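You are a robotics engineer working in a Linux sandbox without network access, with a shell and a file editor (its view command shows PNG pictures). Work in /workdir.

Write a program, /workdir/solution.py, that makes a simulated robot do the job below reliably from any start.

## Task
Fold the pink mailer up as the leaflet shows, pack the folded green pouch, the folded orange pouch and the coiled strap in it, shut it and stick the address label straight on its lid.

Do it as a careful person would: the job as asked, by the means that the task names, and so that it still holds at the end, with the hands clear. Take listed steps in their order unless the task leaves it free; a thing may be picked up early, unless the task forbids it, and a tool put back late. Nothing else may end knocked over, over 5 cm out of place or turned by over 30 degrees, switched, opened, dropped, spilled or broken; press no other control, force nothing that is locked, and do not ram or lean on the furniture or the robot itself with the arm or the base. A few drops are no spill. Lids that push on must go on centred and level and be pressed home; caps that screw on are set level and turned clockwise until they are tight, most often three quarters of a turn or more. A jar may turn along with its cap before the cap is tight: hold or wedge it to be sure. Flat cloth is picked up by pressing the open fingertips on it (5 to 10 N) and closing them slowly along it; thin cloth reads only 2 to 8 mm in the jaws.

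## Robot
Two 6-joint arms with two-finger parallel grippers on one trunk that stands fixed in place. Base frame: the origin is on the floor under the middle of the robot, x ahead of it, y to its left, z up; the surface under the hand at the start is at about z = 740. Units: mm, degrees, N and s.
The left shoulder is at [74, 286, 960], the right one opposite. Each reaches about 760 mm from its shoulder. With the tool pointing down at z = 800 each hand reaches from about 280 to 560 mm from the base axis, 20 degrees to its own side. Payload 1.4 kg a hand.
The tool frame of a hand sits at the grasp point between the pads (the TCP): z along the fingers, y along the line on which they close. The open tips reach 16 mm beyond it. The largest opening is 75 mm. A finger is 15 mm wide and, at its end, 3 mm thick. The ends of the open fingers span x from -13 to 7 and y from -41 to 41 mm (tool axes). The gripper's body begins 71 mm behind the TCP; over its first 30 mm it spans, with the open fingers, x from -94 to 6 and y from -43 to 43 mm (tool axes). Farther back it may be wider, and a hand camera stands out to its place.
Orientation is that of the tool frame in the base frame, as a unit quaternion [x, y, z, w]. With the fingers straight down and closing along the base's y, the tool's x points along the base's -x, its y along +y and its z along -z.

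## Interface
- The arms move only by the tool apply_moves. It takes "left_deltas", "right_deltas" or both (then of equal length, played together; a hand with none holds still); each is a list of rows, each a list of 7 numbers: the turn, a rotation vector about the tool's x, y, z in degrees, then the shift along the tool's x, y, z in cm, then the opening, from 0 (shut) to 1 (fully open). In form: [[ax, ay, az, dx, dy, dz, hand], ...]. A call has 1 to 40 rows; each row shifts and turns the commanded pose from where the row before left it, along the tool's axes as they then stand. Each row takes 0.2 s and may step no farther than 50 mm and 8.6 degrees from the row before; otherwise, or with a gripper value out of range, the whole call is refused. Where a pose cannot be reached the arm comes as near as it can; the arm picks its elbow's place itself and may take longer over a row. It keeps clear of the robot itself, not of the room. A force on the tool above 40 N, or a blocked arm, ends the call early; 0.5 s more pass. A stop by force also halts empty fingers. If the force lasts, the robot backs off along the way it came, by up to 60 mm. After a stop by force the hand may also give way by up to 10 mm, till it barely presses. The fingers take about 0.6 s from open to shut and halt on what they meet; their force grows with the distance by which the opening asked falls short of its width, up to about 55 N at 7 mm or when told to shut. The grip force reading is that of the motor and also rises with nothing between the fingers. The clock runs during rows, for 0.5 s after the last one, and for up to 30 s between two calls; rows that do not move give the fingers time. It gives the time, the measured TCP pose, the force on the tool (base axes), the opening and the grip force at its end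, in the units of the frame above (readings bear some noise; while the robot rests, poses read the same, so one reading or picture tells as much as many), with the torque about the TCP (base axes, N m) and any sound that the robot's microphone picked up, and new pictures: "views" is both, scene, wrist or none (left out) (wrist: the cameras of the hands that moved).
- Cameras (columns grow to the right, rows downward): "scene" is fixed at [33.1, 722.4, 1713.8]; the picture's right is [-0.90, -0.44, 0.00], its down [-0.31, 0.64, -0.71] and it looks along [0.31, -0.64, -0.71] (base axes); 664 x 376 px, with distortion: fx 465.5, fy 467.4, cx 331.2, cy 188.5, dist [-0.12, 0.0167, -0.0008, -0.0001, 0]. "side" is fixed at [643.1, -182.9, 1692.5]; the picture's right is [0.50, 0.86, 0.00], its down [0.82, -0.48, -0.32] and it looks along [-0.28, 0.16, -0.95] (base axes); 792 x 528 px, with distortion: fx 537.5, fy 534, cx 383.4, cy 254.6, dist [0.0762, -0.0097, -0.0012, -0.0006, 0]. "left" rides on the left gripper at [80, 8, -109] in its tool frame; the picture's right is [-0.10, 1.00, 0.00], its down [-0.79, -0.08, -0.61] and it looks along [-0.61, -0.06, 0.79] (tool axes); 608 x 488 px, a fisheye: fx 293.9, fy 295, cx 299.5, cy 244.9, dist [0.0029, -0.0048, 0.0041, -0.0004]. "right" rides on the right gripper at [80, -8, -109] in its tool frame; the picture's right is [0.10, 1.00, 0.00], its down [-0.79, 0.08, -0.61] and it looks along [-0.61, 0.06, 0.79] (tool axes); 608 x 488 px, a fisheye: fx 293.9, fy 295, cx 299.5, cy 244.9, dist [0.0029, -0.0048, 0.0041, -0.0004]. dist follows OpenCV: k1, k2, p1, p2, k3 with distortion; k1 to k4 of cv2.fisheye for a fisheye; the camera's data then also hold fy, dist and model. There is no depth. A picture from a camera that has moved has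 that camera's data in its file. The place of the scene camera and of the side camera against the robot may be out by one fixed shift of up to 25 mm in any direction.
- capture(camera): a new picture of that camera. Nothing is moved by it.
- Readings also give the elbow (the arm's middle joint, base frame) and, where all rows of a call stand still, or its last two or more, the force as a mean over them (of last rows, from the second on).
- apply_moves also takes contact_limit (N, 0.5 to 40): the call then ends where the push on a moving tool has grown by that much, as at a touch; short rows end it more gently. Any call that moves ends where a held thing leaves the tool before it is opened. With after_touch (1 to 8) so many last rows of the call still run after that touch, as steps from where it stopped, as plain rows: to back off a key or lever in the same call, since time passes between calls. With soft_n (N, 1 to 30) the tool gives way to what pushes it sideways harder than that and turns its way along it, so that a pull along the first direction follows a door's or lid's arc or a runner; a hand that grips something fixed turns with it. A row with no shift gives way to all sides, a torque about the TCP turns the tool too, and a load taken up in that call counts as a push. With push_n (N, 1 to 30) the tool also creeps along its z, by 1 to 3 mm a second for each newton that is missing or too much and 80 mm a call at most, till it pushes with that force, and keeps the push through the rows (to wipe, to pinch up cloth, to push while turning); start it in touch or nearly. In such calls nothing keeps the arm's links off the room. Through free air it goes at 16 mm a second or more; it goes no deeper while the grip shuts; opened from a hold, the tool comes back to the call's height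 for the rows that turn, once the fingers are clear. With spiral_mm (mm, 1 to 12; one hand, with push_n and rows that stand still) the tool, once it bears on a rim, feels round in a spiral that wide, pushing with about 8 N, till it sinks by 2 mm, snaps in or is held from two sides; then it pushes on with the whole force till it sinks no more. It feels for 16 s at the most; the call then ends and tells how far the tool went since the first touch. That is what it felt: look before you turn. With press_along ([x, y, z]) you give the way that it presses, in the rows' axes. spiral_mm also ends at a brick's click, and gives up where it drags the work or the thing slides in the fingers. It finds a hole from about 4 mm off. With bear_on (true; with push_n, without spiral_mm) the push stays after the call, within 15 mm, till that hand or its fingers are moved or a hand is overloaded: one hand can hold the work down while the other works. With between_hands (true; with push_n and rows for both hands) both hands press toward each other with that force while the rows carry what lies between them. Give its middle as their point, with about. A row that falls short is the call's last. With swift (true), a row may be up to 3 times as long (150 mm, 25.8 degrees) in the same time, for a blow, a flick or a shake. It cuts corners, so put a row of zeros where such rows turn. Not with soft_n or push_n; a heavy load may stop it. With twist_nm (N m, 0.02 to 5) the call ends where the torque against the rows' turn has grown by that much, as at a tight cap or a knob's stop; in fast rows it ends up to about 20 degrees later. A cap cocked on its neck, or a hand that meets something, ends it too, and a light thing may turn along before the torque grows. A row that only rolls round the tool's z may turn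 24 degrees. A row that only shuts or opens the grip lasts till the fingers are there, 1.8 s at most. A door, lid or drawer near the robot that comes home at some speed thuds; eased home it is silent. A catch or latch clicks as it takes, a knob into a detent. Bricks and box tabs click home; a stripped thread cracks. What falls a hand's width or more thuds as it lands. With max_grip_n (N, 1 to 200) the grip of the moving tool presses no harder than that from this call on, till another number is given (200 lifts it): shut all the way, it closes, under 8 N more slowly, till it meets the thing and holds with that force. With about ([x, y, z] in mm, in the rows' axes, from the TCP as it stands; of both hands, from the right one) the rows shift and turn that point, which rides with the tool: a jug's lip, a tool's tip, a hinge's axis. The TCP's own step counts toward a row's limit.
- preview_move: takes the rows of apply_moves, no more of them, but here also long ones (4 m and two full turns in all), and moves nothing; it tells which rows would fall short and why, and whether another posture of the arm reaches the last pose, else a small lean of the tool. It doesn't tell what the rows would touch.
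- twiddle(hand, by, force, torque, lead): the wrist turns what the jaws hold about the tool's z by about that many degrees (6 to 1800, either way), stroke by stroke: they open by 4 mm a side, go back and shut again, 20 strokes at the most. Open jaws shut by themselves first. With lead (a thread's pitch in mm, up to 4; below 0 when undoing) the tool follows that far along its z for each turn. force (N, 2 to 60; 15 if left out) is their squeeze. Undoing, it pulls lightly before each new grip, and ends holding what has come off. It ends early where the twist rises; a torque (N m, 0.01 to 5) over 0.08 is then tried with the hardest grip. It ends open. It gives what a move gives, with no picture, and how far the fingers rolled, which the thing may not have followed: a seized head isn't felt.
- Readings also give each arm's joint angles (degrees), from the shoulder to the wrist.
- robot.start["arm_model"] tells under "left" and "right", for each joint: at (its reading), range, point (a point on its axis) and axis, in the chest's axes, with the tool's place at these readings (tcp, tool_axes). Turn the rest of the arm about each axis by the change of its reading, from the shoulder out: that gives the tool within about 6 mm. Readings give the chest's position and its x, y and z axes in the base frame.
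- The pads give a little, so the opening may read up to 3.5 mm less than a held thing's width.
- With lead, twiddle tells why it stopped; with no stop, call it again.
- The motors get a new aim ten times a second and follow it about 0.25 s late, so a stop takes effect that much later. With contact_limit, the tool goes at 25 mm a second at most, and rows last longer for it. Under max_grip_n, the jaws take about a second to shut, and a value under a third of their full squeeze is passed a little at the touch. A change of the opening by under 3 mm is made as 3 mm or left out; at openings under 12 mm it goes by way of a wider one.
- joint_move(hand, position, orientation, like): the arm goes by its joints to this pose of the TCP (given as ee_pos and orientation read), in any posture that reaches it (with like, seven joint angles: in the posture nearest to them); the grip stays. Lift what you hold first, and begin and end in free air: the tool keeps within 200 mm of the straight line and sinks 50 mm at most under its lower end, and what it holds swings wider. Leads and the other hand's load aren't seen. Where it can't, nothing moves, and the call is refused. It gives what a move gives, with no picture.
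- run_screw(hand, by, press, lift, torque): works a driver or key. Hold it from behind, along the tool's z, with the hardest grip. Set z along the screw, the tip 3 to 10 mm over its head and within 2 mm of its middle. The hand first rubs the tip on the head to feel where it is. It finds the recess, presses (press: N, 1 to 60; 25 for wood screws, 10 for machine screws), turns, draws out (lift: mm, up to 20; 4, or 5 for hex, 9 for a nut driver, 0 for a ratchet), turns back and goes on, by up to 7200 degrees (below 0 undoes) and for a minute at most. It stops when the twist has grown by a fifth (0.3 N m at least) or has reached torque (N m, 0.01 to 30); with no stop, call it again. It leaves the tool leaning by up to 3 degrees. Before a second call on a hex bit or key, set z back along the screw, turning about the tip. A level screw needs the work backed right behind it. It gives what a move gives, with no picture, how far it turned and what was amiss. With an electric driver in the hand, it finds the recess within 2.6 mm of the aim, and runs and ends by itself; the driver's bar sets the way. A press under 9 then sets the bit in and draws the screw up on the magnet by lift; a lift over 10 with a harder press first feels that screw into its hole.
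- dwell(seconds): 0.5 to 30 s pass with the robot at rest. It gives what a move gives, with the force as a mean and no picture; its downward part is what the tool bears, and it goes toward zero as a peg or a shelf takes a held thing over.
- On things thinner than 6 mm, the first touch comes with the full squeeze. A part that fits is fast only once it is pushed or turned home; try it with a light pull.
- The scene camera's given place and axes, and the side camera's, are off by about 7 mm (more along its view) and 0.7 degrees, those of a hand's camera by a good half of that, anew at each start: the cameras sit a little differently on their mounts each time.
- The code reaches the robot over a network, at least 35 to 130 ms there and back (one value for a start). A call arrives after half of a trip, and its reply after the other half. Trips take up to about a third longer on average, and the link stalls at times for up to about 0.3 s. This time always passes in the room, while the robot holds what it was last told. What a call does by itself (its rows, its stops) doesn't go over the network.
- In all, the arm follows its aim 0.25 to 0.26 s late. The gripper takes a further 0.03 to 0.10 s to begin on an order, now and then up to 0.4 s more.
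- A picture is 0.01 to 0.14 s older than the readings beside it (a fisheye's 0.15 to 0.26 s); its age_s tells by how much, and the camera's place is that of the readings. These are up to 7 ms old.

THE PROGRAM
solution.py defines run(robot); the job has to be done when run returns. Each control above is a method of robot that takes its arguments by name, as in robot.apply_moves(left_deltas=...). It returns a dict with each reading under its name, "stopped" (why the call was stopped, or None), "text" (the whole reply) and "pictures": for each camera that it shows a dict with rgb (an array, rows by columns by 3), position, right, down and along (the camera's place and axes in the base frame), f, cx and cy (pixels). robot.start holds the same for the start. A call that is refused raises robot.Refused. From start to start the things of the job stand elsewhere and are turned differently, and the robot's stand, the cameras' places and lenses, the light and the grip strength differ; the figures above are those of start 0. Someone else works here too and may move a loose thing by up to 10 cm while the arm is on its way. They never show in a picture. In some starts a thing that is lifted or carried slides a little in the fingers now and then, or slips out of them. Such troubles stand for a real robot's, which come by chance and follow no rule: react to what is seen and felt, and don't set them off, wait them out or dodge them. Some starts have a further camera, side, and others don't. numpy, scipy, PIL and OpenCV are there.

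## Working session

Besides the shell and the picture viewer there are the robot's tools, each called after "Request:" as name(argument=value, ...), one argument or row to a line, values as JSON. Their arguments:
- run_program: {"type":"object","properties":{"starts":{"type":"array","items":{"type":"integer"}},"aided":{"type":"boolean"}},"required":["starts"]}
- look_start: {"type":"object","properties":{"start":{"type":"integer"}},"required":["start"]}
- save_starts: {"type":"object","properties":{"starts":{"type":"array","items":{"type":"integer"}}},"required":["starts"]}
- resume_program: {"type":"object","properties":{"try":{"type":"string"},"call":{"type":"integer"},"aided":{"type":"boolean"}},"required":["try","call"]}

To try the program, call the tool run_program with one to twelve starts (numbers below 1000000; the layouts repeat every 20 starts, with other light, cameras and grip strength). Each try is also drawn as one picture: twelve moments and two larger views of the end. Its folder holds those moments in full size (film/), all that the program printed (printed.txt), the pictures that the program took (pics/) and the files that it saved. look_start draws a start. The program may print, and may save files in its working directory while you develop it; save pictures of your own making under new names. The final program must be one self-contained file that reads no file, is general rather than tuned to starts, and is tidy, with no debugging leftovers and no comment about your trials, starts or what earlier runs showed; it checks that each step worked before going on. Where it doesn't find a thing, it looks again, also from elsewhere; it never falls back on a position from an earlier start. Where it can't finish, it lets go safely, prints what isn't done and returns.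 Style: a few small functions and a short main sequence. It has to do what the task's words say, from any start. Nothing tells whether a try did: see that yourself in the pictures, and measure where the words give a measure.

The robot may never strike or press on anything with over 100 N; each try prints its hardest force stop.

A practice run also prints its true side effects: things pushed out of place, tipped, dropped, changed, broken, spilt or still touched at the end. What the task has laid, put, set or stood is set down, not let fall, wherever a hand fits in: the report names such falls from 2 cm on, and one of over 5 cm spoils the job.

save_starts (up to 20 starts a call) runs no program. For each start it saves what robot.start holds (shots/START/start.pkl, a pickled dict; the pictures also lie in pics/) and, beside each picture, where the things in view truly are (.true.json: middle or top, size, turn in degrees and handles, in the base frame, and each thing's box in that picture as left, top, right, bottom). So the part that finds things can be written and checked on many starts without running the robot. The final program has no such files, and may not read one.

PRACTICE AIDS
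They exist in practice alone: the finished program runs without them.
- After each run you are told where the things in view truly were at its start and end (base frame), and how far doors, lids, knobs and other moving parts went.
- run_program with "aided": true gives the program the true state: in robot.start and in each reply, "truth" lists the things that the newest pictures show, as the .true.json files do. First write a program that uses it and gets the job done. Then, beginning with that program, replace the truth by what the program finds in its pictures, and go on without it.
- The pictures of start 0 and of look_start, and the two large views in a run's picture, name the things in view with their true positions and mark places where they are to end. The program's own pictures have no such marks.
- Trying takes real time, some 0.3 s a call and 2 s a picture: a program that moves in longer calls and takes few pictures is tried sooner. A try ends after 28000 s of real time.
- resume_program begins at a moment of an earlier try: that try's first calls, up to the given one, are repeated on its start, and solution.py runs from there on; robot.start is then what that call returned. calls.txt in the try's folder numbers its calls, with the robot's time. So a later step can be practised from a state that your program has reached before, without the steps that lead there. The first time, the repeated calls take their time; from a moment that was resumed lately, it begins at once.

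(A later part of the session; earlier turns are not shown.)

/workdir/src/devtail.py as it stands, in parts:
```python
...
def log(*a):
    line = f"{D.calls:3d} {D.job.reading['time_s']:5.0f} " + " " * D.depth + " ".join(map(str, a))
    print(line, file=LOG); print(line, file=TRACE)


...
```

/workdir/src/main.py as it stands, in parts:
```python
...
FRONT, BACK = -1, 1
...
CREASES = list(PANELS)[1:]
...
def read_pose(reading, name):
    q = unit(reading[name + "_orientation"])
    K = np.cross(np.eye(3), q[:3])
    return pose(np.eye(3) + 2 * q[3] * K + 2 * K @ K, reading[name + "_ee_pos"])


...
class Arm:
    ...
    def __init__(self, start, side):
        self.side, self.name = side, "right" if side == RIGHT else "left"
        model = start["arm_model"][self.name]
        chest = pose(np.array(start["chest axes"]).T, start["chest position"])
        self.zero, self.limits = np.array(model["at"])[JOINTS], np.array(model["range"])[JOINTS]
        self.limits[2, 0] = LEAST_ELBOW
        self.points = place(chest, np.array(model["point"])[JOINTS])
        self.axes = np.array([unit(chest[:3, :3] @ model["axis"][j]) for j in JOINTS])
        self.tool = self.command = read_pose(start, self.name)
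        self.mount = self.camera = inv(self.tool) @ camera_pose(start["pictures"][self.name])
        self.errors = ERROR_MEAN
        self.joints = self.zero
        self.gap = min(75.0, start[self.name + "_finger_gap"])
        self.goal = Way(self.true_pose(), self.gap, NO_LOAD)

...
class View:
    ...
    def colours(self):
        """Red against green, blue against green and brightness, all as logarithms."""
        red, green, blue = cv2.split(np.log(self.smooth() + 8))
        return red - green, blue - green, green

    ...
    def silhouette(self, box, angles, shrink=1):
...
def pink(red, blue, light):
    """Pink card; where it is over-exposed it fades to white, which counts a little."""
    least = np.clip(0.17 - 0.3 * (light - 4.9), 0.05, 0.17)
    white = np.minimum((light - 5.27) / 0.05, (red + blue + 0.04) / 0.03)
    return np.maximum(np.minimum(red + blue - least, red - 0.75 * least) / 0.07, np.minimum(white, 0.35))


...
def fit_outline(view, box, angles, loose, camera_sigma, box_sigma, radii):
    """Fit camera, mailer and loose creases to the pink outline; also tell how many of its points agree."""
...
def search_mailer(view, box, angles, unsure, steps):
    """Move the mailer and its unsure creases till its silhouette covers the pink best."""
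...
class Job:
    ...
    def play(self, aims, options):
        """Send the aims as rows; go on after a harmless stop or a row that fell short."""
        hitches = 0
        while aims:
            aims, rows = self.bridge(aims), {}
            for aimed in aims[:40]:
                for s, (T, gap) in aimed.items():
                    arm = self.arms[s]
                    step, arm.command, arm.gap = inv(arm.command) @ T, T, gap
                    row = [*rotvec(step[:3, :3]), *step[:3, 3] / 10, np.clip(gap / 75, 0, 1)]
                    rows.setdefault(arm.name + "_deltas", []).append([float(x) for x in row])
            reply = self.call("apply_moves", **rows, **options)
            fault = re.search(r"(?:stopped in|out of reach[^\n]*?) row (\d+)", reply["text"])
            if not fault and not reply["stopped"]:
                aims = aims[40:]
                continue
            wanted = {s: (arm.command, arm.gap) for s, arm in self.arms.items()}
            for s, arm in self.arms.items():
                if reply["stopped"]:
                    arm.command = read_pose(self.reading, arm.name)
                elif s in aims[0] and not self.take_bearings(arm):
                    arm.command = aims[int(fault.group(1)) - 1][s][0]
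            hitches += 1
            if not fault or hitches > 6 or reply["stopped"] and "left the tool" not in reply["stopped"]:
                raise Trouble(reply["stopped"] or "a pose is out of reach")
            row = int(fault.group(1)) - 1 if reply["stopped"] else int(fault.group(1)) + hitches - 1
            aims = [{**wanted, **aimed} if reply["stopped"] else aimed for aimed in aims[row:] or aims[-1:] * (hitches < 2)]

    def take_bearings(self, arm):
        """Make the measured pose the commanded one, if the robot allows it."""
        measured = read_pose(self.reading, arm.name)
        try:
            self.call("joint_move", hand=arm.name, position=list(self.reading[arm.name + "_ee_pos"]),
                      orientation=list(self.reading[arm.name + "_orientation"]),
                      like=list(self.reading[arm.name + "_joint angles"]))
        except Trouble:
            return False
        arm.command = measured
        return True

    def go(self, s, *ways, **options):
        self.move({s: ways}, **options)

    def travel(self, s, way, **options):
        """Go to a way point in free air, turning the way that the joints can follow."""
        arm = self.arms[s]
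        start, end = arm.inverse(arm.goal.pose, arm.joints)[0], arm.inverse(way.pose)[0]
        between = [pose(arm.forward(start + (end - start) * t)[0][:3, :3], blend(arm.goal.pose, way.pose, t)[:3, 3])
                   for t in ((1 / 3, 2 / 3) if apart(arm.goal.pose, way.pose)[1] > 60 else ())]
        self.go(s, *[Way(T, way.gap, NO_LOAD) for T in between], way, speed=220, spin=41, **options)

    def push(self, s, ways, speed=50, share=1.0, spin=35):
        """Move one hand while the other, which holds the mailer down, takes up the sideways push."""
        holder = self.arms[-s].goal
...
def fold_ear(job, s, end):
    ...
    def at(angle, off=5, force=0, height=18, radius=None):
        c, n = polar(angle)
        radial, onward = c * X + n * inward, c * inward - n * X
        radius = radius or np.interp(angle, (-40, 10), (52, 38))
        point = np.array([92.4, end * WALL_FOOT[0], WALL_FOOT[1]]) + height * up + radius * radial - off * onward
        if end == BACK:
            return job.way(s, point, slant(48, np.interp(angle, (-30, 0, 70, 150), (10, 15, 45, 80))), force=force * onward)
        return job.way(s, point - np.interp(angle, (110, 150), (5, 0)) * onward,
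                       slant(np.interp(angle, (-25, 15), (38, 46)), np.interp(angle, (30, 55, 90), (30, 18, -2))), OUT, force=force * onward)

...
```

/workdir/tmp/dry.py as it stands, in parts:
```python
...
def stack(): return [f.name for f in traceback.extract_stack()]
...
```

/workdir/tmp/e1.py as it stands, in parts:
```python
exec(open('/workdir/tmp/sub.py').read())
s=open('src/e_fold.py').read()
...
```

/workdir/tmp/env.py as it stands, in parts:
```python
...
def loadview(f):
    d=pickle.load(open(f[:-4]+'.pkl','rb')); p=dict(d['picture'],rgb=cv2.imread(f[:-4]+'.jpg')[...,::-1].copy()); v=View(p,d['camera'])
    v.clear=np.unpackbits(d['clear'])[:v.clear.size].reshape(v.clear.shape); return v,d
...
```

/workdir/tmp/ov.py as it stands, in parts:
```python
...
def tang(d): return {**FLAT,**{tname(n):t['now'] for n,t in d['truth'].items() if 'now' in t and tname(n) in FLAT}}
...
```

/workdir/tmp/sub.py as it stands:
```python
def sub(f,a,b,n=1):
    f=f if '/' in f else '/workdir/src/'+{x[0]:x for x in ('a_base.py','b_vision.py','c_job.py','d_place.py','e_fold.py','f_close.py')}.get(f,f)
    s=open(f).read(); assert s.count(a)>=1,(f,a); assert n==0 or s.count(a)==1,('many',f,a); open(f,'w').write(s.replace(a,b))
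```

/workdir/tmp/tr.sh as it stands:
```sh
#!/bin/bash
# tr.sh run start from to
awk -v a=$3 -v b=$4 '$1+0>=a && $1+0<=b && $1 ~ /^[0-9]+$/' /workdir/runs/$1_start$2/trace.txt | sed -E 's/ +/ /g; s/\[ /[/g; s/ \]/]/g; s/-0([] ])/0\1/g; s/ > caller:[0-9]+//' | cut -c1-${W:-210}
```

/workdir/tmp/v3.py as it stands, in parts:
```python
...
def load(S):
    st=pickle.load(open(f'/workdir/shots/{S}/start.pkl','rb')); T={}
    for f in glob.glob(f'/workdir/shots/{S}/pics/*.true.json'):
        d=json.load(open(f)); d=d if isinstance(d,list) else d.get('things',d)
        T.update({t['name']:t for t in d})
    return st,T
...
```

```bash
cd /workdir; cat src/devtail.py; cat tmp/env.py; cat tmp/lg.sh; cat tmp/t2.sh; nproc
```

```text
import functools, glob, os, pickle, sys, time, traceback, types

np.set_printoptions(precision=1, suppress=True, linewidth=250)
LOG, TRACE = open("log.txt", "w", buffering=1), open("trace.txt", "w", buffering=1)
D = types.SimpleNamespace(calls=0, truth={}, fresh={}, depth=0, job=None, stage=0, last={}, shown={})
FINE = True
TRUE_NAMES = {"green pouch": "folded green pouch", "orange pouch": "folded orange pouch", "strap": "coiled strap", "label": "address label", "mailer": "pink mailer"}


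def log(*a):
    line = f"{D.calls:3d} {D.job.reading['time_s']:5.0f} " + " " * D.depth + " ".join(map(str, a))
    print(line, file=LOG); print(line, file=TRACE)


def tname(n):
    n = n.replace('pink mailer ', ''); s = 1 if n.startswith('right ') else -1 if n.startswith('left ') else 0
    if s:
        n = n.split(' ', 1)[1]
        return ({'outer wall': 'outer', 'wall top': 'top', 'inner wall': 'inner', 'lid wing': 'wing'}.get(n, n), s)
    return {'front wall': 'front', 'back wall': 'back', 'tuck flap': 'tuck'}.get(n, n)


def short(k):
    if isinstance(k, tuple):
        return "RL"[k[1] < 0] + {'outer': 'out', 'inner': 'inn', 'front ear': 'fe', 'back ear': 'be'}.get(k[0], k[0])
    return k


def true_angles(T):
    return {tname(n): t['now'] for n, t in T.items() if 'now' in t and tname(n) in FLAT}


def true_frame(name):
    t = D.truth.get(TRUE_NAMES[name])
    return t and flat(*t['centre'][:2], t['yaw'])


def xyy(T):
    return f"({T[0,3]:.0f},{T[1,3]:.0f},{yaw_of(T):.0f})"


def state():
    job, A, fresh = D.job, true_angles(D.truth), true_angles(D.fresh)
    M = true_frame("mailer")
    text = xyy(job.box) + (" err" + xyy(inv(M) @ job.box) if M is not None else "")
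    for k in CREASES:
        e, t = job.angles[k], fresh.get(k)
        now = (round(e / 3), None if t is None else round(t / 3))
        if (abs(e) > 1 or t and abs(t) > 1) and (D.shown.get(k) != now) and not (k in job.fixed and (t is None or abs(t - e) < 5)):
            text += f" {short(k)}={e:.0f}" + ("" if t is None or abs(t - e) < 3 else f"[{t:.0f}]")
        D.shown[k] = now
    return text


def wrap(owner, name):
    def deco(f):
        old = owner[name] if isinstance(owner, dict) else getattr(owner, name)
        new = functools.wraps(old)(lambda *a, **k: f(old, *a, **k))
        owner.__setitem__(name, new) if isinstance(owner, dict) else setattr(owner, name, new)
    return deco


def caller():
    names = [f"{f.name}:{f.lineno}" for f in traceback.extract_stack() if f.name not in ("caller", "<lambda>", "_", "call", "play", "move", "go", "push", "step_log")]
    return ">".join(names[-2:]) if names[-1].split(":")[0] in ("travel", "wait", "hold", "release", "curl", "uncurl", "grab", "ungrab", "follow") else names[-1]


@wrap(Job, "call")
def _(old, job, control, **k):
    D.calls += 1
    try:
        r = old(job, control, **k)
    except Trouble:
        D.calls -= 1
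        raise
    D.fresh = {t['name']: t for t in r.get('truth') or []}
    D.truth.update(D.fresh)
    extra = [l[:230] for l in r['text'].split('\n') if l and not l.startswith(('time_s', 'left_', 'right_', 'chest', 'left joints allow', 'right joints allow', 'stops so far'))]
    if extra and control == "apply_moves":
        log("..", caller(), extra)
    if control == "apply_moves" and job.box is not None:
        text = f"{D.calls:3d} {r['time_s']:5.0f}      > {caller()}"
        for s, arm in job.arms.items():
            if arm.name + "_deltas" in k:
                T, G = inv(job.box) @ arm.true_pose(), inv(job.box) @ arm.goal.pose
                text += (f" | {arm.name[0]} {place(T, TIP).round()} e{(place(T, TIP) - place(G, TIP)).round()} {apart(T, G)[1]:.0f}d"
                         f" F{(job.box[:3, :3].T @ r[arm.name + '_ft_force']).round()} g{r[arm.name + '_finger_gap']}")
        now = {short(k): round(a, 1) if short(k)[1:] in ("top", "inn", "out") and FINE and ("roll" in caller() or "exper" in caller() or "seat" in caller() or "raise_" in caller()) else round(a) for k, a in true_angles(D.fresh).items()}
        m = D.fresh.get("pink mailer")
        if m:
            now["box"] = (round(m['centre'][0]), round(m['centre'][1]), round(m['yaw']), round(m['tilt']))
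        text += " | " + " ".join(f"{k}={v}" for k, v in now.items() if D.last.get(k, 0) != v)
        D.last.update(now)
        print(text.replace(". ", " ").replace(".]", "]").replace("  ", " "), file=TRACE)
    return r


def keep(view, tag):
    job = D.job
    picture = {k: v for k, v in view.picture.items() if k != "rgb"}
    cv2.imwrite(f"v{D.calls:03d}_{tag}.jpg", view.picture["rgb"][..., ::-1], [cv2.IMWRITE_JPEG_QUALITY, 95, cv2.IMWRITE_JPEG_SAMPLING_FACTOR, cv2.IMWRITE_JPEG_SAMPLING_FACTOR_444])
    pickle.dump(dict(picture=picture, camera=view.camera, clear=np.packbits(view.clear), box=job.box, angles=job.angles, fixed=job.fixed,
                     truth=D.truth, things=job.things, where=caller()), open(f"v{D.calls:03d}_{tag}.pkl", "wb"))


@wrap(Job, "view")
def _(old, job, s):
    view = old(job, s)
    keep(view, job.arms[s].name)
    return view


@wrap(Job, "look")
def _(old, job, *a, **k):
    old(job, *a, **k)
    log("look", state())


@wrap(Job, "let_go")
def _(old, job):
    for name, view in zip(("scene", "side"), job.fixed_views()):
        keep(view, name)
    old(job)


@wrap(globals(), "fit_outline")
def _(old, *a):
    out = old(*a)
    (log if out[4] < 0.7 or out[3] < 61 else lambda *a: print(*a, file=TRACE))("fit", out[3], round(out[4], 2), xyy(out[1]))
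    return out


@wrap(globals(), "solve_errors")
def _(old, job, sightings):
    out = old(job, sightings)
    log("solve", out[-11:], state(), *[(arm.camera @ inv(arm.mount))[:3, 3] for arm in job.arms.values()])
    return out


@wrap(globals(), "find")
def _(old, name, views, plane, radius, step, *a):
    score, T = old(name, views, plane, radius, step, *a)
    M = true_frame(name)
    D.found = f"{name} {score:.2f} {xyy(T)}" + ("" if M is None else " err" + xyy(inv(M) @ T))
    if radius > 10:
        (log if name in ("mailer", "label") or radius > 200 or score < 0.45 else lambda *a: print(*a, file=TRACE))("find", D.found)
    else:
        print("fine", D.found, file=TRACE)
    return score, T


@wrap(globals(), "choose_stations")
def _(old, job):
    old(job)
    log("stations", *map(xyy, job.stations))


@wrap(globals(), "pick")
def _(old, *a):
    frame, grip = old(*a)
    log("picked", D.found, xyy(frame), tuple(grip), D.job.gap(RIGHT))
    return frame, grip


def save():
    robot, D.job.robot = D.job.robot, None
    D.job.reading = {k: v for k, v in D.job.reading.items() if k != "pictures"}
    pickle.dump((D.job, D.stage, D.truth), open(f"state{D.calls:03d}.pkl", "wb"))
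    D.job.robot = robot


def step_log(old, job, *a, **k):
    if D.depth == 0:
        save()
    log(old.__name__.upper(), *[x for x in a if isinstance(x, (int, str))])
    D.depth += 1
    try:
        return old(job, *a, **k)
    except Trouble as trouble:
        log("TROUBLE", trouble)
        raise
    finally:
        D.depth -= 1


for _name in DEV_STEPS if "DEV_STEPS" in globals() else """calibrate set_aside slide_blank curl_side lift_back bend_back shove lift_front bend_front fold_ears prop_side roll_side seat_side
        pack_item fold_wing drag crease_tuck bend_tuck lower_lid push_mailer stick_label""".split():
    if _name in globals():
        wrap(globals(), _name)(step_log)


def staged(k, stage):
    @functools.wraps(stage)
    def go(job):
        D.stage = k
        save()
        if stage.__name__ == STOP:
            raise Trouble("dev stop")
        stage(job)
    return go


_module = sys.modules["sol"] = types.ModuleType("sol")
_module.__dict__.update(globals())
for _class in (Job, Arm, View, Table, Way):
    _class.__module__ = "sol"
STAGES = tuple(staged(k, stage) for k, stage in enumerate(STAGES))
_run, _Job = run, Job


def run(robot):
    global Job, STAGES
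    start = int(re.search(r"start(\d+)", os.getcwd()).group(1))
    if "arm_model" in robot.start and robot.start["time_s"] < 0.05:
        pickle.dump(robot.start, open("start.pkl", "wb"))
        D.job = _Job(robot)
        D.truth.update({t['name']: t for t in robot.start.get('truth') or []})
    else:
        for name in sorted(glob.glob(f"/workdir/runs/*_start{start}/log.txt"))[::-1] if not RESUME else ():
            calls = [int(w[0]) for w in map(str.split, open(name)) if len(w) > 2 and w[0].isdigit() and w[1].isdigit() and abs(int(w[1]) - robot.start["time_s"]) < 2]
            files = [name[:-7] + f"state{c:03d}.pkl" for c in set(calls)]
            files = [f for f in files if os.path.exists(f) and np.allclose(pickle.load(open(f, "rb"))[0].reading["right_ee_pos"], robot.start["right_ee_pos"], atol=0.6)]
            if files:
                break
        if RESUME:
            name = f"/workdir/runs/{RESUME[0]:03d}_start{start}/log.txt"
            files = [f for f in sorted(glob.glob(name[:-7] + "state*.pkl")) if int(f[-7:-4]) <= RESUME[1]][-1:]
        D.calls = RESUME[1] if RESUME else int(files[0][-7:-4])
        D.job, D.stage, D.truth = pickle.load(open(files[0], "rb"))
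        first = pickle.load(open(name[:-7] + "start.pkl", "rb"))
        pickle.dump(first, open("start.pkl", "wb"))
        robot.start["pictures"] = first["pictures"]
        D.job.robot, STAGES = robot, STAGES[D.stage:]
        if RESUME:
            job = D.job
            job.reading = robot.start
            job.call("dwell", seconds=0.5)
            for s, arm in job.arms.items():
                job.take_bearings(arm)
                arm.gap = min(75, job.gap(s))
                arm.goal = Way(arm.true_pose(), arm.gap, NO_LOAD)
        if "experiment" in globals():
            STAGES = (experiment,)
    Job = lambda robot: D.job
    t0 = time.process_time()
    try:
        _run(robot)
    except SystemExit:
        pass
    except Exception:
        log(traceback.format_exc())
        print("CRASH", traceback.format_exc()[-300:])
    save()
    log("END cpu", round(time.process_time() - t0), state() if D.job.box is not None else "")
import sys,os,pickle,glob,json,types,time
sys.path.insert(0,'/workdir/tmp'); from mont import mont
os.chdir('/workdir'); _src=''.join(open(f).read() for f in sorted(glob.glob('src/[a-f]_*.py')))
exec(compile(_src,'main','exec'))
np.set_printoptions(precision=1,suppress=True,linewidth=200)
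_m=sys.modules['sol']=types.ModuleType('sol'); _m.__dict__.update(globals())
def xyy(T): return f"({T[0,3]:.0f},{T[1,3]:.0f},{yaw_of(T):.0f})"
def state(run,S,call=None):
    f=sorted(glob.glob(f'runs/{run:03d}_start{S}/state*.pkl'))[-1] if call is None else f'runs/{run:03d}_start{S}/state{call:03d}.pkl'
    return pickle.load(open(f,'rb'))
def loadview(f):
    d=pickle.load(open(f[:-4]+'.pkl','rb')); p=dict(d['picture'],rgb=cv2.imread(f[:-4]+'.jpg')[...,::-1].copy()); v=View(p,d['camera'])
    v.clear=np.unpackbits(d['clear'])[:v.clear.size].reshape(v.clear.shape); return v,d
def overlay(v,box,ang,cam=None):
    im=v.picture['rgb'][...,::-1].copy(); im[v.clear==0]=im[v.clear==0]//4*3; c0=v.camera
    if cam is not None: v.camera=cam
    ch,px,n,b=outline_points(v,box,ang); v.camera=c0
    for p in px+n*b[:,None]: cv2.circle(im,tuple(np.int32(p*16)),20,(0,255,0),-1,cv2.LINE_AA,4)
    return im
def surveyed(run,S):
    fs=sorted(glob.glob(f'runs/{run:03d}_start{S}/state*.pkl')); job=pickle.load(open(fs[2],'rb'))[0]; n=int(fs[2][-7:-4])
    V=[loadview(f)[0] for f in sorted(glob.glob(f'runs/{run:03d}_start{S}/v*.jpg')) if 41<int(f.split('/v')[-1][:3])<=n]
    job.table=Table(V+[v for v,_ in job.views],job.box,job.things); return job
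#!/bin/bash
# lg.sh run from S... : condensed logs
R=$1; F=$2; shift; shift
for S in "$@"; do echo "== $S"; awk -v a=$F '$1+0>=a || $1 !~ /^[0-9]+$/' /workdir/runs/${R}_start$S/log.txt | grep -v "find .*pouch 0.[5-9]\|find strap 0.[5-9]\|find label 0.[5-9]\|CALIBRATE\|find mailer 0.[5-9]" | sed -E 's/ +/ /g; s/ \(the readings are from after the stop\)//; s/; the commanded pose is now the measured one//; s/, approached as far as the arm can: row [0-9]+//; s/ \(1 is at the shoulder\)//; s/(solve \[[^]]*\]).*/\1/; s/^ //' | awk '{ if ($3 ~ /^[A-Z_]+$/ && $3!="END" && $3!="TROUBLE") {printf "%s", (p?"\n":""); p=1; printf "%s", $0} else if (p && $3=="look") {$1="";$2="";$3=""; print " ->" $0; p=0} else {if (p) print ""; p=0; print}} END{print ""}' | sed -E 's/ +/ /g' | cut -c1-${W:-200}; done
#!/bin/bash
# t2.sh run start from to : trace without travel lines
W=${W:-175} /workdir/tmp/tr.sh "$@" | grep -v "rest:\|view:\|travel\|let_go\|release:\|hold:1[0-9]*[$H] \| \.\. \|^[0-9]* [0-9]* fit" | cut -d' ' -f1,3- | sed -E 's/> //; s/ g0.0//g; s/ \| *$//; s/ 0d / /g; s/[a-z_]+:[0-9]+>//'
2
```

```bash
cd /workdir; cat tmp/roll.py; cat tmp/m.py; cat tmp/ov.py; cat tmp/sub.py; ls runs | tail -30
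```

```text
import re,glob,sys
for f in sorted(sum([glob.glob(f'/workdir/runs/{r}_start*/trace.txt') for r in sys.argv[1:]],[])):
    st={}; out=[]; 
    for l in open(f):
        for k,v in re.findall(r'(\w+)=(-?[\d.]+)',l.split('|')[-1]) if '>' in l else []: st[k]=float(v)
        if 'ROLL_SIDE' in l:
            if out: print(f.split('/')[-2],s,' '.join(out))
            out=[]; s='L' if '-1' in l else 'R'; n=0
        m=re.search(r'> (raise_side|seat_side):(\d+)',l)
        if m:
            e=re.search(r'\| %s \[[^]]*\] e\[([^]]*)\]'%s.lower(),l)
            if e and (m[1]=='raise_side' and e and '|' in l and l.count('|')>2):
                ee=[round(float(x)) for x in e[1].split()]
                out.append(f"{m[2][-2:]}:{st.get(s+'top',0):.0f}/{st.get(s+'inn',0):.0f}({ee[0]*(1 if s=='R' else -1)},{ee[2]})")
    if out: print(f.split('/')[-2],s,' '.join(out))
# m.py run start call... : montage of saved views
import sys,glob,cv2; sys.path.insert(0,'/workdir/tmp'); from mont import mont
ims=[]
a=sys.argv[1:]
for x in a[2:]:
    S=a[1]
    if ':' in x: S,x=x.split(':')
    c,_,t=x.partition('_')
    f=sorted(glob.glob(f'/workdir/runs/{a[0]}_start{S}/v{int(c):03d}_{t}*.jpg'))[0]; ims.append(cv2.imread(f))
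cv2.imwrite('/workdir/tmp/o.png',mont(ims,min(3,len(ims)) if len(ims)!=4 else 2,520))
# ov.py run start call... : overlay of the refitted outline with true angles
exec(open('/workdir/tmp/env.py').read())
def tname(n):
    n = n.replace('pink mailer ', ''); s = 1 if n.startswith('right ') else -1 if n.startswith('left ') else 0
    if s:
        n = n.split(' ', 1)[1]
        return ({'outer wall': 'outer', 'wall top': 'top', 'inner wall': 'inner', 'lid wing': 'wing'}.get(n, n), s)
    return {'front wall': 'front', 'back wall': 'back', 'tuck flap': 'tuck'}.get(n, n)
def tang(d): return {**FLAT,**{tname(n):t['now'] for n,t in d['truth'].items() if 'now' in t and tname(n) in FLAT}}
if __name__=='__main__':
    run,S=sys.argv[1:3]; ims=[]
    for c in sys.argv[3:]:
        f=glob.glob(f'runs/{run}_start{S}/v{int(c):03d}_*.jpg')[0]; v,d=loadview(f); A=tang(d)
        box,_=search_mailer(v,d['box'],A,{},((8,2),(3,1)))
        cam,box,A2,n,share=fit_outline(v,box,A,[],(1.0,.25),20.,(10,6,4,3))
        print(c,n,round(share,2),xyy(box)); ims.append(overlay(v,box,A2,cam))
    cv2.imwrite('tmp/o.png',np.vstack([np.hstack(ims[i:i+2]) for i in range(0,len(ims),2)]))
def sub(f,a,b,n=1):
    f=f if '/' in f else '/workdir/src/'+{x[0]:x for x in ('a_base.py','b_vision.py','c_job.py','d_place.py','e_fold.py','f_close.py')}.get(f,f)
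    s=open(f).read(); assert s.count(a)>=1,(f,a); assert n==0 or s.count(a)==1,('many',f,a); open(f,'w').write(s.replace(a,b))
084_start5
084_start7
084_start8
085_start8
086_start0
086_start1
086_start11
086_start12
086_start17
086_start2
086_start3
086_start5
086_start7
086_start8
087_start8
088_start0
089_start8
090_start0
091_start24
091_start25
091_start26
091_start27
091_start29
091_start30
091_start33
091_start34
091_start36
091_start37
091_start38
091_start39
```

```bash
cd /workdir; cp -r src src_091; cat > tmp/p1.py <<'E'
exec(open('/workdir/tmp/sub.py').read())
# 1 bearings after a stop
sub('a','''        self.joints = self.zero
''','''        self.joints, self.astray = self.zero, False
''')
sub('c','''                    arm.command = read_pose(self.reading, arm.name)
                elif''','''                    arm.command, arm.astray = read_pose(self.reading, arm.name), True
                elif''')
sub('c','''        arm.command = measured
        return True''','''        arm.command, arm.astray = measured, False
        return True''')
sub('c','''way, speed=220, spin=41, **options)
''','''way, speed=220, spin=41, **options)
        if arm.astray and self.take_bearings(arm):
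            self.go(s, way)
''')
# 2 front ear
sub('e','''        radius = radius or np.interp(angle, (-40, 10), (52, 38))
''','''        radius = radius or np.interp(angle, (-40, 10, 60, 95), (52, 38, 38, 38) if end == BACK else (52, 48, 48, 38))
''')
E
python tmp/p1.py
cat > tmp/col.py <<'E'
exec(open('/workdir/tmp/ov.py').read().split("if __name__")[0])
rng=np.random.default_rng(0); rows=[]
fs=[f for f in sorted(glob.glob('runs/091_start*/v*.jpg')+glob.glob('runs/086_start*/v*.jpg')) if 'scene' not in f and 'side' not in f]
keep=[]
for f in fs:
    d=pickle.load(open(f[:-4]+'.pkl','rb'))
    if d['where'].startswith('look') : keep.append(f)
print(len(keep))
out=[]
for f in keep[::2]:
    v,d=loadview(f); A=tang(d)
    if 'pink mailer' not in d['truth']: continue
    box,_=search_mailer(v,d['box'],A,{},((8,2),(3,1)))
    cam,box,A2,n,share=fit_outline(v,box,A,[],(1.0,.25),20.,(10,6,4,3))
    if share<0.6: continue
    v.camera=cam; m=v.silhouette(box,A)
    out.append((f,box,cam,A,n,share))
pickle.dump(out,open('tmp/colset.pkl','wb')); print(len(out))
E
time python tmp/col.py
```

```text
0
0
real	0m0.709s
user	0m0.367s
sys	0m0.195s
```

```bash
cd /workdir; python - <<'E'
import pickle,glob,collections,sys
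exec(open('tmp/env.py').read())
c=collections.Counter(pickle.load(open(f,'rb'))['where'].split(':')[0] for f in glob.glob('runs/091_start26/v*.pkl')); print(c)
E
sed -i "s/d\['where'\].startswith('look')/'look' in d['where']/" tmp/col.py
```

```text
Counter({'keep': 74})
```

```bash
cd /workdir; python - <<'E'
s=open('tmp/col.py').read()
a=s.index("fs=[f"); b=s.index("print(len(keep))")
s=s[:a]+'''keep=[]
for d in sorted(glob.glob('runs/091_start*')+glob.glob('runs/086_start*')):
    for l in open(d+'/log.txt'):
        w=l.split()
        if len(w)>2 and w[2]=='look': keep+=glob.glob(f'{d}/v{int(w[0]):03d}_[lr]*.jpg')
'''+s[b:]
open('tmp/col.py','w').write(s)
E
time python tmp/col.py
```

```text
544
265
real	0m22.242s
user	0m20.049s
sys	0m1.842s
```

```bash
cd /workdir; cat > tmp/col2.py <<'E'
exec(open('/workdir/tmp/env.py').read())
S=pickle.load(open('tmp/colset.pkl','rb')); data=[]
for f,box,cam,A,n,share in S:
    v,d=loadview(f); v.camera=cam; m=v.silhouette(box,A)
    ins=(cv2.erode(m,np.ones((7,7)))>0)&(v.clear>0); out=(cv2.dilate(m,np.ones((11,11)))==0)&(cv2.dilate(m,np.ones((121,121)))>0)&(v.clear>0)
    r,b,l=v.colours()
    data.append((f,np.stack([r,b,l],-1)[::2,::2].astype(np.float16),ins[::2,::2],out[::2,::2],v.clear[::2,::2]>0))
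pickle.dump(data,open('tmp/coldata.pkl','wb'))
import collections
by=collections.defaultdict(list)
for f,c,ins,out,cl in data:
    c=c.astype(np.float32); e=np.clip(pink(*np.moveaxis(c,-1,0)),-1,1)
    fp=out&(e>0.5); wh=out&(e>0)&(e<=0.36)&(c[...,2]>5.27)
    key=f.split('/')[1]+f[-9:-4][-5:].strip('_')[0]
    ci=c[ins&(c[...,2]<5.2)]
    by[key].append((np.percentile(ci[:,0],[3,50]),np.percentile(ci[:,1],[3,50]),e[ins].mean(),fp.sum(),wh.sum(),c[fp],(c[ins][:,2]>5.27).mean()))
for k,L in by.items():
    F=np.vstack([x[5] for x in L])
    print(k,len(L),'red',np.round(np.mean([x[0] for x in L],0)*100),'blue',np.round(np.mean([x[1] for x in L],0)*100),'in %.2f'%np.mean([x[2] for x in L]),'over %.2f'%np.max([x[6] for x in L]),'fp',max(x[3] for x in L),'wh',max(x[4] for x in L),np.round(np.median(F,0)*100) if len(F) else '')
E
python tmp/col2.py
```

```text
086_start0r 11 red [27. 34.] blue [-11.   4.] in 0.96 over 0.21 fp 1119 wh 1024 [ 40.  -4. 452.]
086_start0l 4 red [25. 34.] blue [-5.  5.] in 0.97 over 0.00 fp 356 wh 2004 [ 36.  -0. 453.]
086_start1r 11 red [20. 29.] blue [-5.  8.] in 0.92 over 0.28 fp 797 wh 74 [ 38. -11. 443.]
086_start1l 4 red [18. 32.] blue [-5.  3.] in 0.87 over 0.70 fp 425 wh 3627 [ 26.   1. 495.]
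086_start11r 15 red [19. 30.] blue [-12.   2.] in 0.93 over 0.34 fp 274 wh 0 [ 35.  -5. 453.]
086_start11l 3 red [25. 30.] blue [-4.  3.] in 0.97 over 0.00 fp 227 wh 1332 [ 36.  -3. 463.]
086_start12r 8 red [18. 31.] blue [-22.   5.] in 0.90 over 0.11 fp 472 wh 35 [ 39. -17. 433.]
086_start12l 4 red [26. 34.] blue [-3.  3.] in 0.98 over 0.00 fp 288 wh 2045 [ 38.  -3. 456.]
086_start17r 7 red [29. 39.] blue [-10.  -4.] in 0.97 over 0.26 fp 1850 wh 50 [ 39.  -3. 506.]
086_start17l 4 red [33. 40.] blue [-12.  -7.] in 0.93 over 0.51 fp 340 wh 2424 [ 42. -13. 461.]
086_start2r 10 red [26. 33.] blue [-15.  -0.] in 0.94 over 0.20 fp 591 wh 5 [ 40.  -8. 425.]
086_start2l 4 red [31. 42.] blue [-14.  -4.] in 0.96 over 0.19 fp 427 wh 1974 [ 41.  -9. 432.]
086_start3r 9 red [28. 34.] blue [-12.   4.] in 0.97 over 0.32 fp 880 wh 37 [ 42.  -6. 445.]
086_start3l 4 red [32. 40.] blue [-10.  -0.] in 0.97 over 0.03 fp 367 wh 2284 [ 41.  -4. 457.]
086_start5r 3 red [24. 26.] blue [1. 3.] in 1.00 over 0.00 fp 374 wh 253 [ 32.  -2. 470.]
086_start7r 4 red [23. 32.] blue [-6.  2.] in 0.95 over 0.13 fp 2016 wh 4 [ 30.   4. 514.]
086_start7l 4 red [26. 32.] blue [-4. -0.] in 0.99 over 0.00 fp 342 wh 1642 [ 38.  -6. 429.]
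086_start8r 4 red [28. 33.] blue [-5.  0.] in 0.98 over 0.00 fp 693 wh 416 [ 36. -10. 502.]
086_start8l 4 red [25. 33.] blue [-6.  0.] in 0.98 over 0.10 fp 562 wh 2541 [ 33.  -4. 473.]
091_start24r 14 red [25. 35.] blue [-20.   3.] in 0.93 over 0.28 fp 1919 wh 35 [ 41. -17. 446.]
091_start24l 5 red [26. 33.] blue [-6.  0.] in 0.98 over 0.04 fp 222 wh 1047 [ 37.  -4. 471.]
091_start25r 17 red [21. 31.] blue [-39.  -3.] in 0.88 over 0.07 fp 338 wh 0 [ 36. -10. 447.]
091_start25l 4 red [28. 39.] blue [-12.  -2.] in 0.96 over 0.00 fp 394 wh 1755 [ 41.  -8. 430.]
091_start26r 10 red [18. 32.] blue [-14.   4.] in 0.92 over 0.28 fp 2049 wh 629 [ 35.   5. 485.]
091_start26l 4 red [27. 31.] blue [-2.  3.] in 0.98 over 0.21 fp 246 wh 2713 [ 39.  -7. 425.]
091_start29r 2 red [35. 37.] blue [-5.  2.] in 1.00 over 0.00 fp 407 wh 825 [ 41. -12. 493.]
091_start30r 21 red [27. 38.] blue [0. 6.] in 0.99 over 0.25 fp 1405 wh 670 [ 44. -20. 435.]
091_start30l 3 red [25. 35.] blue [-1.  6.] in 0.98 over 0.22 fp 541 wh 2527 [ 38.  -1. 453.]
091_start33r 8 red [12. 29.] blue [-15.   8.] in 0.86 over 0.62 fp 932 wh 853 [ 34.  -0. 466.]
091_start33l 5 red [22. 32.] blue [0. 5.] in 0.94 over 0.48 fp 479 wh 2935 [ 31.   0. 469.]
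091_start34r 10 red [28. 35.] blue [-3.  1.] in 0.96 over 0.34 fp 2084 wh 608 [ 35.  -5. 480.]
091_start34l 4 red [31. 37.] blue [-5. -0.] in 0.99 over 0.22 fp 343 wh 2559 [ 39.  -7. 485.]
091_start36r 13 red [28. 38.] blue [-16.  -1.] in 0.95 over 0.01 fp 512 wh 15 [ 44. -11. 418.]
091_start36l 3 red [33. 42.] blue [-12.  -3.] in 0.97 over 0.00 fp 418 wh 1871 [ 44. -13. 401.]
091_start37r 7 red [24. 29.] blue [5. 7.] in 0.99 over 0.03 fp 256 wh 90 [ 31.  -1. 443.]
091_start37l 1 red [23. 27.] blue [ 7. 10.] in 0.99 over 0.00 fp 309 wh 1700 [ 28.   3. 446.]
091_start38r 5 red [28. 31.] blue [-4. -2.] in 0.99 over 0.16 fp 435 wh 67 [ 34.  -6. 490.]
091_start38l 2 red [27. 33.] blue [-7. -2.] in 0.98 over 0.25 fp 301 wh 1951 [ 34.  -5. 491.]
091_start39r 7 red [30. 34.] blue [-7. -4.] in 0.99 over 0.00 fp 261 wh 0 [ 41. -12. 413.]
091_start39l 3 red [31. 37.] blue [-12.  -3.] in 0.97 over 0.00 fp 242 wh 2597 [ 40. -11. 418.]
```

```bash
cd /workdir; cat > tmp/col3.py <<'E'
exec(open('/workdir/tmp/env.py').read())
data=pickle.load(open('tmp/coldata.pkl','rb'))
import collections
by=collections.defaultdict(lambda:[[],[]])
for f,c,ins,out,cl in data:
    c=c.astype(np.float32); r,b,l=np.moveaxis(c,-1,0); least=np.clip(0.17-0.3*(l-4.9),.05,.17)
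    tint=np.minimum(r+b-least,r-.75*least)/.07; e=pink(r,b,l)
    key=f.split('/')[1]+f[-9:-4][-5:].strip('_')[0]
    rgb=np.exp(np.stack([r+l,l,b+l],-1))-8
    by[key][0].append(rgb[ins&(tint<0.35)&(l>5.27)]); by[key][1].append(rgb[out&(tint<0)&(e>0.1)])
for k,(A,B) in by.items():
    A=np.vstack(A);B=np.vstack(B)
    if len(A)>300 or len(B)>3000: print(k,len(A),*([np.percentile(A,p,0).round() for p in (10,50)] if len(A) else []),'| out',len(B),*([np.percentile(B,p,0).round() for p in (50,90)] if len(B) else []))
E
python tmp/col3.py; W=200 bash tmp/lg.sh 091 200 39 | head -30
```

```text
086_start0l 20 [214. 187. 159.] [216. 189. 161.] | out 7328 [227. 230. 236.] [241. 245. 252.]
086_start1r 1461 [201. 189. 196.] [221. 210. 216.] | out 132 [194. 192. 187.] [198. 197. 194.]
086_start1l 4166 [253. 241. 253.] [254. 250. 254.] | out 12918 [254. 255. 254.] [255. 255. 255.]
086_start11r 377 [199. 191. 177.] [222. 217. 205.] | out 0
086_start11l 0 | out 3244 [233. 236. 240.] [243. 245. 251.]
086_start12r 336 [198. 193. 184.] [220. 214. 203.] | out 32 [205. 198. 184.] [216. 210. 197.]
086_start12l 0 | out 5678 [242. 239. 238.] [253. 255. 254.]
086_start17l 2493 [253. 226. 216.] [254. 232. 222.] | out 6399 [251. 243. 237.] [255. 255. 255.]
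086_start2r 462 [208. 195. 176.] [223. 213. 188.] | out 4 [206. 192. 173.] [211. 196. 177.]
086_start2l 4 [213. 189. 161.] [220. 199. 173.] | out 7092 [254. 253. 250.] [255. 255. 255.]
086_start3l 26 [225. 187. 150.] [227. 188. 152.] | out 7879 [253. 243. 238.] [255. 255. 255.]
086_start7l 0 | out 4926 [218. 217. 211.] [231. 232. 231.]
086_start8l 0 | out 8007 [250. 255. 252.] [254. 255. 255.]
091_start24l 0 | out 3915 [253. 253. 250.] [255. 255. 255.]
091_start25l 5 [210. 191. 166.] [218. 196. 172.] | out 6537 [250. 242. 242.] [255. 255. 255.]
091_start26l 17 [254. 239. 246.] [254. 241. 248.] | out 9029 [253. 252. 252.] [255. 255. 255.]
091_start30r 323 [209. 190. 167.] [222. 204. 200.] | out 8269 [231. 217. 204.] [248. 234. 221.]
091_start30l 0 | out 5326 [254. 255. 254.] [255. 255. 255.]
091_start33r 4351 [249. 238. 247.] [254. 245. 254.] | out 1840 [217. 217. 209.] [239. 240. 232.]
091_start33l 1502 [253. 240. 253.] [254. 246. 254.] | out 11874 [255. 255. 254.] [255. 255. 255.]
091_start34r 569 [253. 239. 245.] [254. 242. 248.] | out 1946 [213. 197. 178.] [221. 205. 185.]
091_start34l 0 | out 7273 [250. 244. 239.] [254. 255. 250.]
091_start36l 0 | out 5179 [242. 224. 219.] [254. 247. 241.]
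091_start38l 1 [210. 195. 181.] [210. 195. 181.] | out 3718 [253. 253. 252.] [255. 255. 255.]
091_start39l 0 | out 7379 [255. 255. 255.] [255. 255. 255.]
== 39
200 271 look (332,-8,-91) err(1,-7,-0) Linn=9
200 271 LIFT_BACK -> (333,3,-85) err(-4,-9,-0) back=34
220 312 BEND_BACK -> (335,1,-86) err(-1,-7,-1) back=96 Rbe=-24 Lbe=-25
239 356 SHOVE -> (394,-1,-90) err(0,-8,-1) back=81 Lfe=0 Lbe=-25
246 368 LIFT_FRONT -> (408,-5,-92) err(2,-5,0) front=41 back=79 Rinn=11 Lbe=-21
264 401 BEND_FRONT -> (410,-3,-94) err(2,-5,0) front=65 Rfe=-50[-8] Linn=11 Lfe=-0[-8]
282 435 BEND_FRONT
289 448 TROUBLE the finger slid off the front wall
301 462 look (409,-3,-94) err(2,-8,-0) front=123 Rinn=10 Rfe=-45[-8] Rbe=-20 Linn=9 Lfe=-2[-9]
301 462 FOLD_EARS 1 -> (409,-3,-94) err(2,-8,-0) Rinn=12[8] Rfe=-15[-8]
323 505 look (414,-3,-96) err(2,-3,-2) front=126 Rfe=86 Rbe=86[83]
323 505 DRAG
326 510 TROUBLE the front wall is not between the fingers
335 517 look (411,-3,-95) err(2,-6,-1) front=79 Lfe=0[-9] Lbe=-11
335 517 FOLD_EARS -1 -> (412,-2,-94) err(1,-5,0) Linn=11 Lbe=-17
357 560 look (410,-4,-94) err(3,-6,-0) front=80 back=72 Linn=10 Lfe=86 Lbe=86
357 560 ROLL_SIDE -1
357 560 PROP_SIDE -1 -> (409,-4,-94) err(4,-7,-0) Rinn=10 Lout=40 Ltop=3 Linn=9[12]
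406 649 SEAT_SIDE -1
412 660 .. seat_side:1697 ['heard: click, click']
413 661 .. seat_side:1700 ['stopped in row 3 (left hand): the force on the tool passed its limit at 42 N']
413 661 TROUBLE stopped in row 3 (left hand): the force on the tool passed its limit at 42 N
413 661 TROUBLE stopped in row 3 (left hand): the force on the tool passed its limit at 42 N
425 676 look (423,-14,-99) err(3,-8,-0) front=91 back=90 Rbe=32[83] Lout=101[90] Ltop=48[80] Linn=64[99] Lfe=86[90]
425 676 ROLL_SIDE -1
432 691 SEAT_SIDE -1 -> (424,-13,-99) err(1,-7,0) front=92 Rinn=7 Lout=91 Ltop=48[85] Linn=64[94] Lfe=84 Lbe=83 Lwing=0[4]
448 717 ROLL_SIDE -1
455 731 SEAT_SIDE -1 -> (425,-13,-99) err(1,-6,0) Ltop=48[88] Linn=64[91] Lbe=82
470 757 ROLL_SIDE -1
```

```bash
cd /workdir; cat > tmp/p2.py <<'E'
exec(open('/workdir/tmp/sub.py').read())
sub('b','''    """Pink card; where it is over-exposed it fades to white, which counts a little."""
    least = np.clip(0.17 - 0.3 * (light - 4.9), 0.05, 0.17)
    white = np.minimum((light - 5.27) / 0.05, (red + blue + 0.04) / 0.03)
    return np.maximum(np.minimum(red + blue - least, red - 0.75 * least) / 0.07, np.minimum(white, 0.35))
''','''    """Pink card, but not its warmer glow on the table; over-exposed, it fades to white, which counts a little."""
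    least = np.clip(0.17 - 0.3 * (light - 4.9), 0.05, 0.17)
    tint = np.minimum(red + blue - least, red - 0.75 * least) / 0.07
    usual = np.median(blue[tint >= min(1, tint.max())])
    white = np.minimum((red + light - 5.5) / 0.03, (red + blue + 0.005) / 0.08)
    return np.maximum(np.minimum(tint, (blue - usual + 0.18) / 0.07), np.minimum(white, 0.35))
''')
E
cat > tmp/col4.py <<'E'
exec(open('/workdir/tmp/env.py').read())
S=pickle.load(open('tmp/colset.pkl','rb')); bad=[]; errs=[]; shares=[]
for f,box,cam,A,n,share in S:
    v,d=loadview(f); s=1 if 'right' in f else -1
    names=[k for k in CREASES if k not in d['fixed'] and (abs(A[k])>15 or k==('outer',s)) and k not in(('top',1),('top',-1),('inner',1),('inner',-1),('outer',-s),('wing',1),('wing',-1),('front ear',-s),('back ear',-s))]
    sw={k:(max(A[k]-45,0 if 'ear' not in k[0] else -50),min(A[k]+45,100)) for k in names}
    b,a=search_mailer(v,box,A,sw,((8,2),(3,1)))
    loose=[k for k in CREASES if (abs(a[k])>2 or k in sw) and k not in d['fixed']]
    _,b,a,n2,sh=fit_outline(v,b,a,loose,(1.,.25),20.,(10,6,4,3)); shares.append(sh)
    for k in names:
        errs.append(a[k]-A[k])
        if abs(a[k]-A[k])>14: bad.append(f"{f[5:-4]} {k} {a[k]:.0f}[{A[k]:.0f}]")
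print(len(errs),len(bad),'share',np.percentile(shares,[2,10,50]).round(3)*100); print('\n'.join(bad) if len(sys.argv)>1 else '')
E
python tmp/col4.py; python tmp/p2.py; python tmp/col4.py v
```

```text
643 23 share [65.  72.7 92.2]

643 16 share [66.9 77.7 94.4]
086_start0/v554_right tuck 97[82]
086_start1/v347_left front 69[88]
086_start11/v416_left front 103[84]
086_start17/v226_right ('back ear', 1) -50[-16]
086_start17/v438_right ('outer', 1) 51[89]
086_start2/v258_left ('front ear', -1) -2[-20]
086_start7/v232_right ('back ear', 1) -50[-17]
086_start7/v294_left ('front ear', -1) 0[-32]
086_start8/v294_left front 102[80]
091_start24/v343_left ('outer', -1) 80[41]
091_start24/v393_right ('front ear', 1) 67[87]
091_start26/v215_right ('back ear', 1) -50[-15]
091_start26/v344_left front 95[78]
091_start33/v550_left tuck 97[113]
091_start36/v364_left front 101[80]
091_start39/v357_left front 92[77]
```

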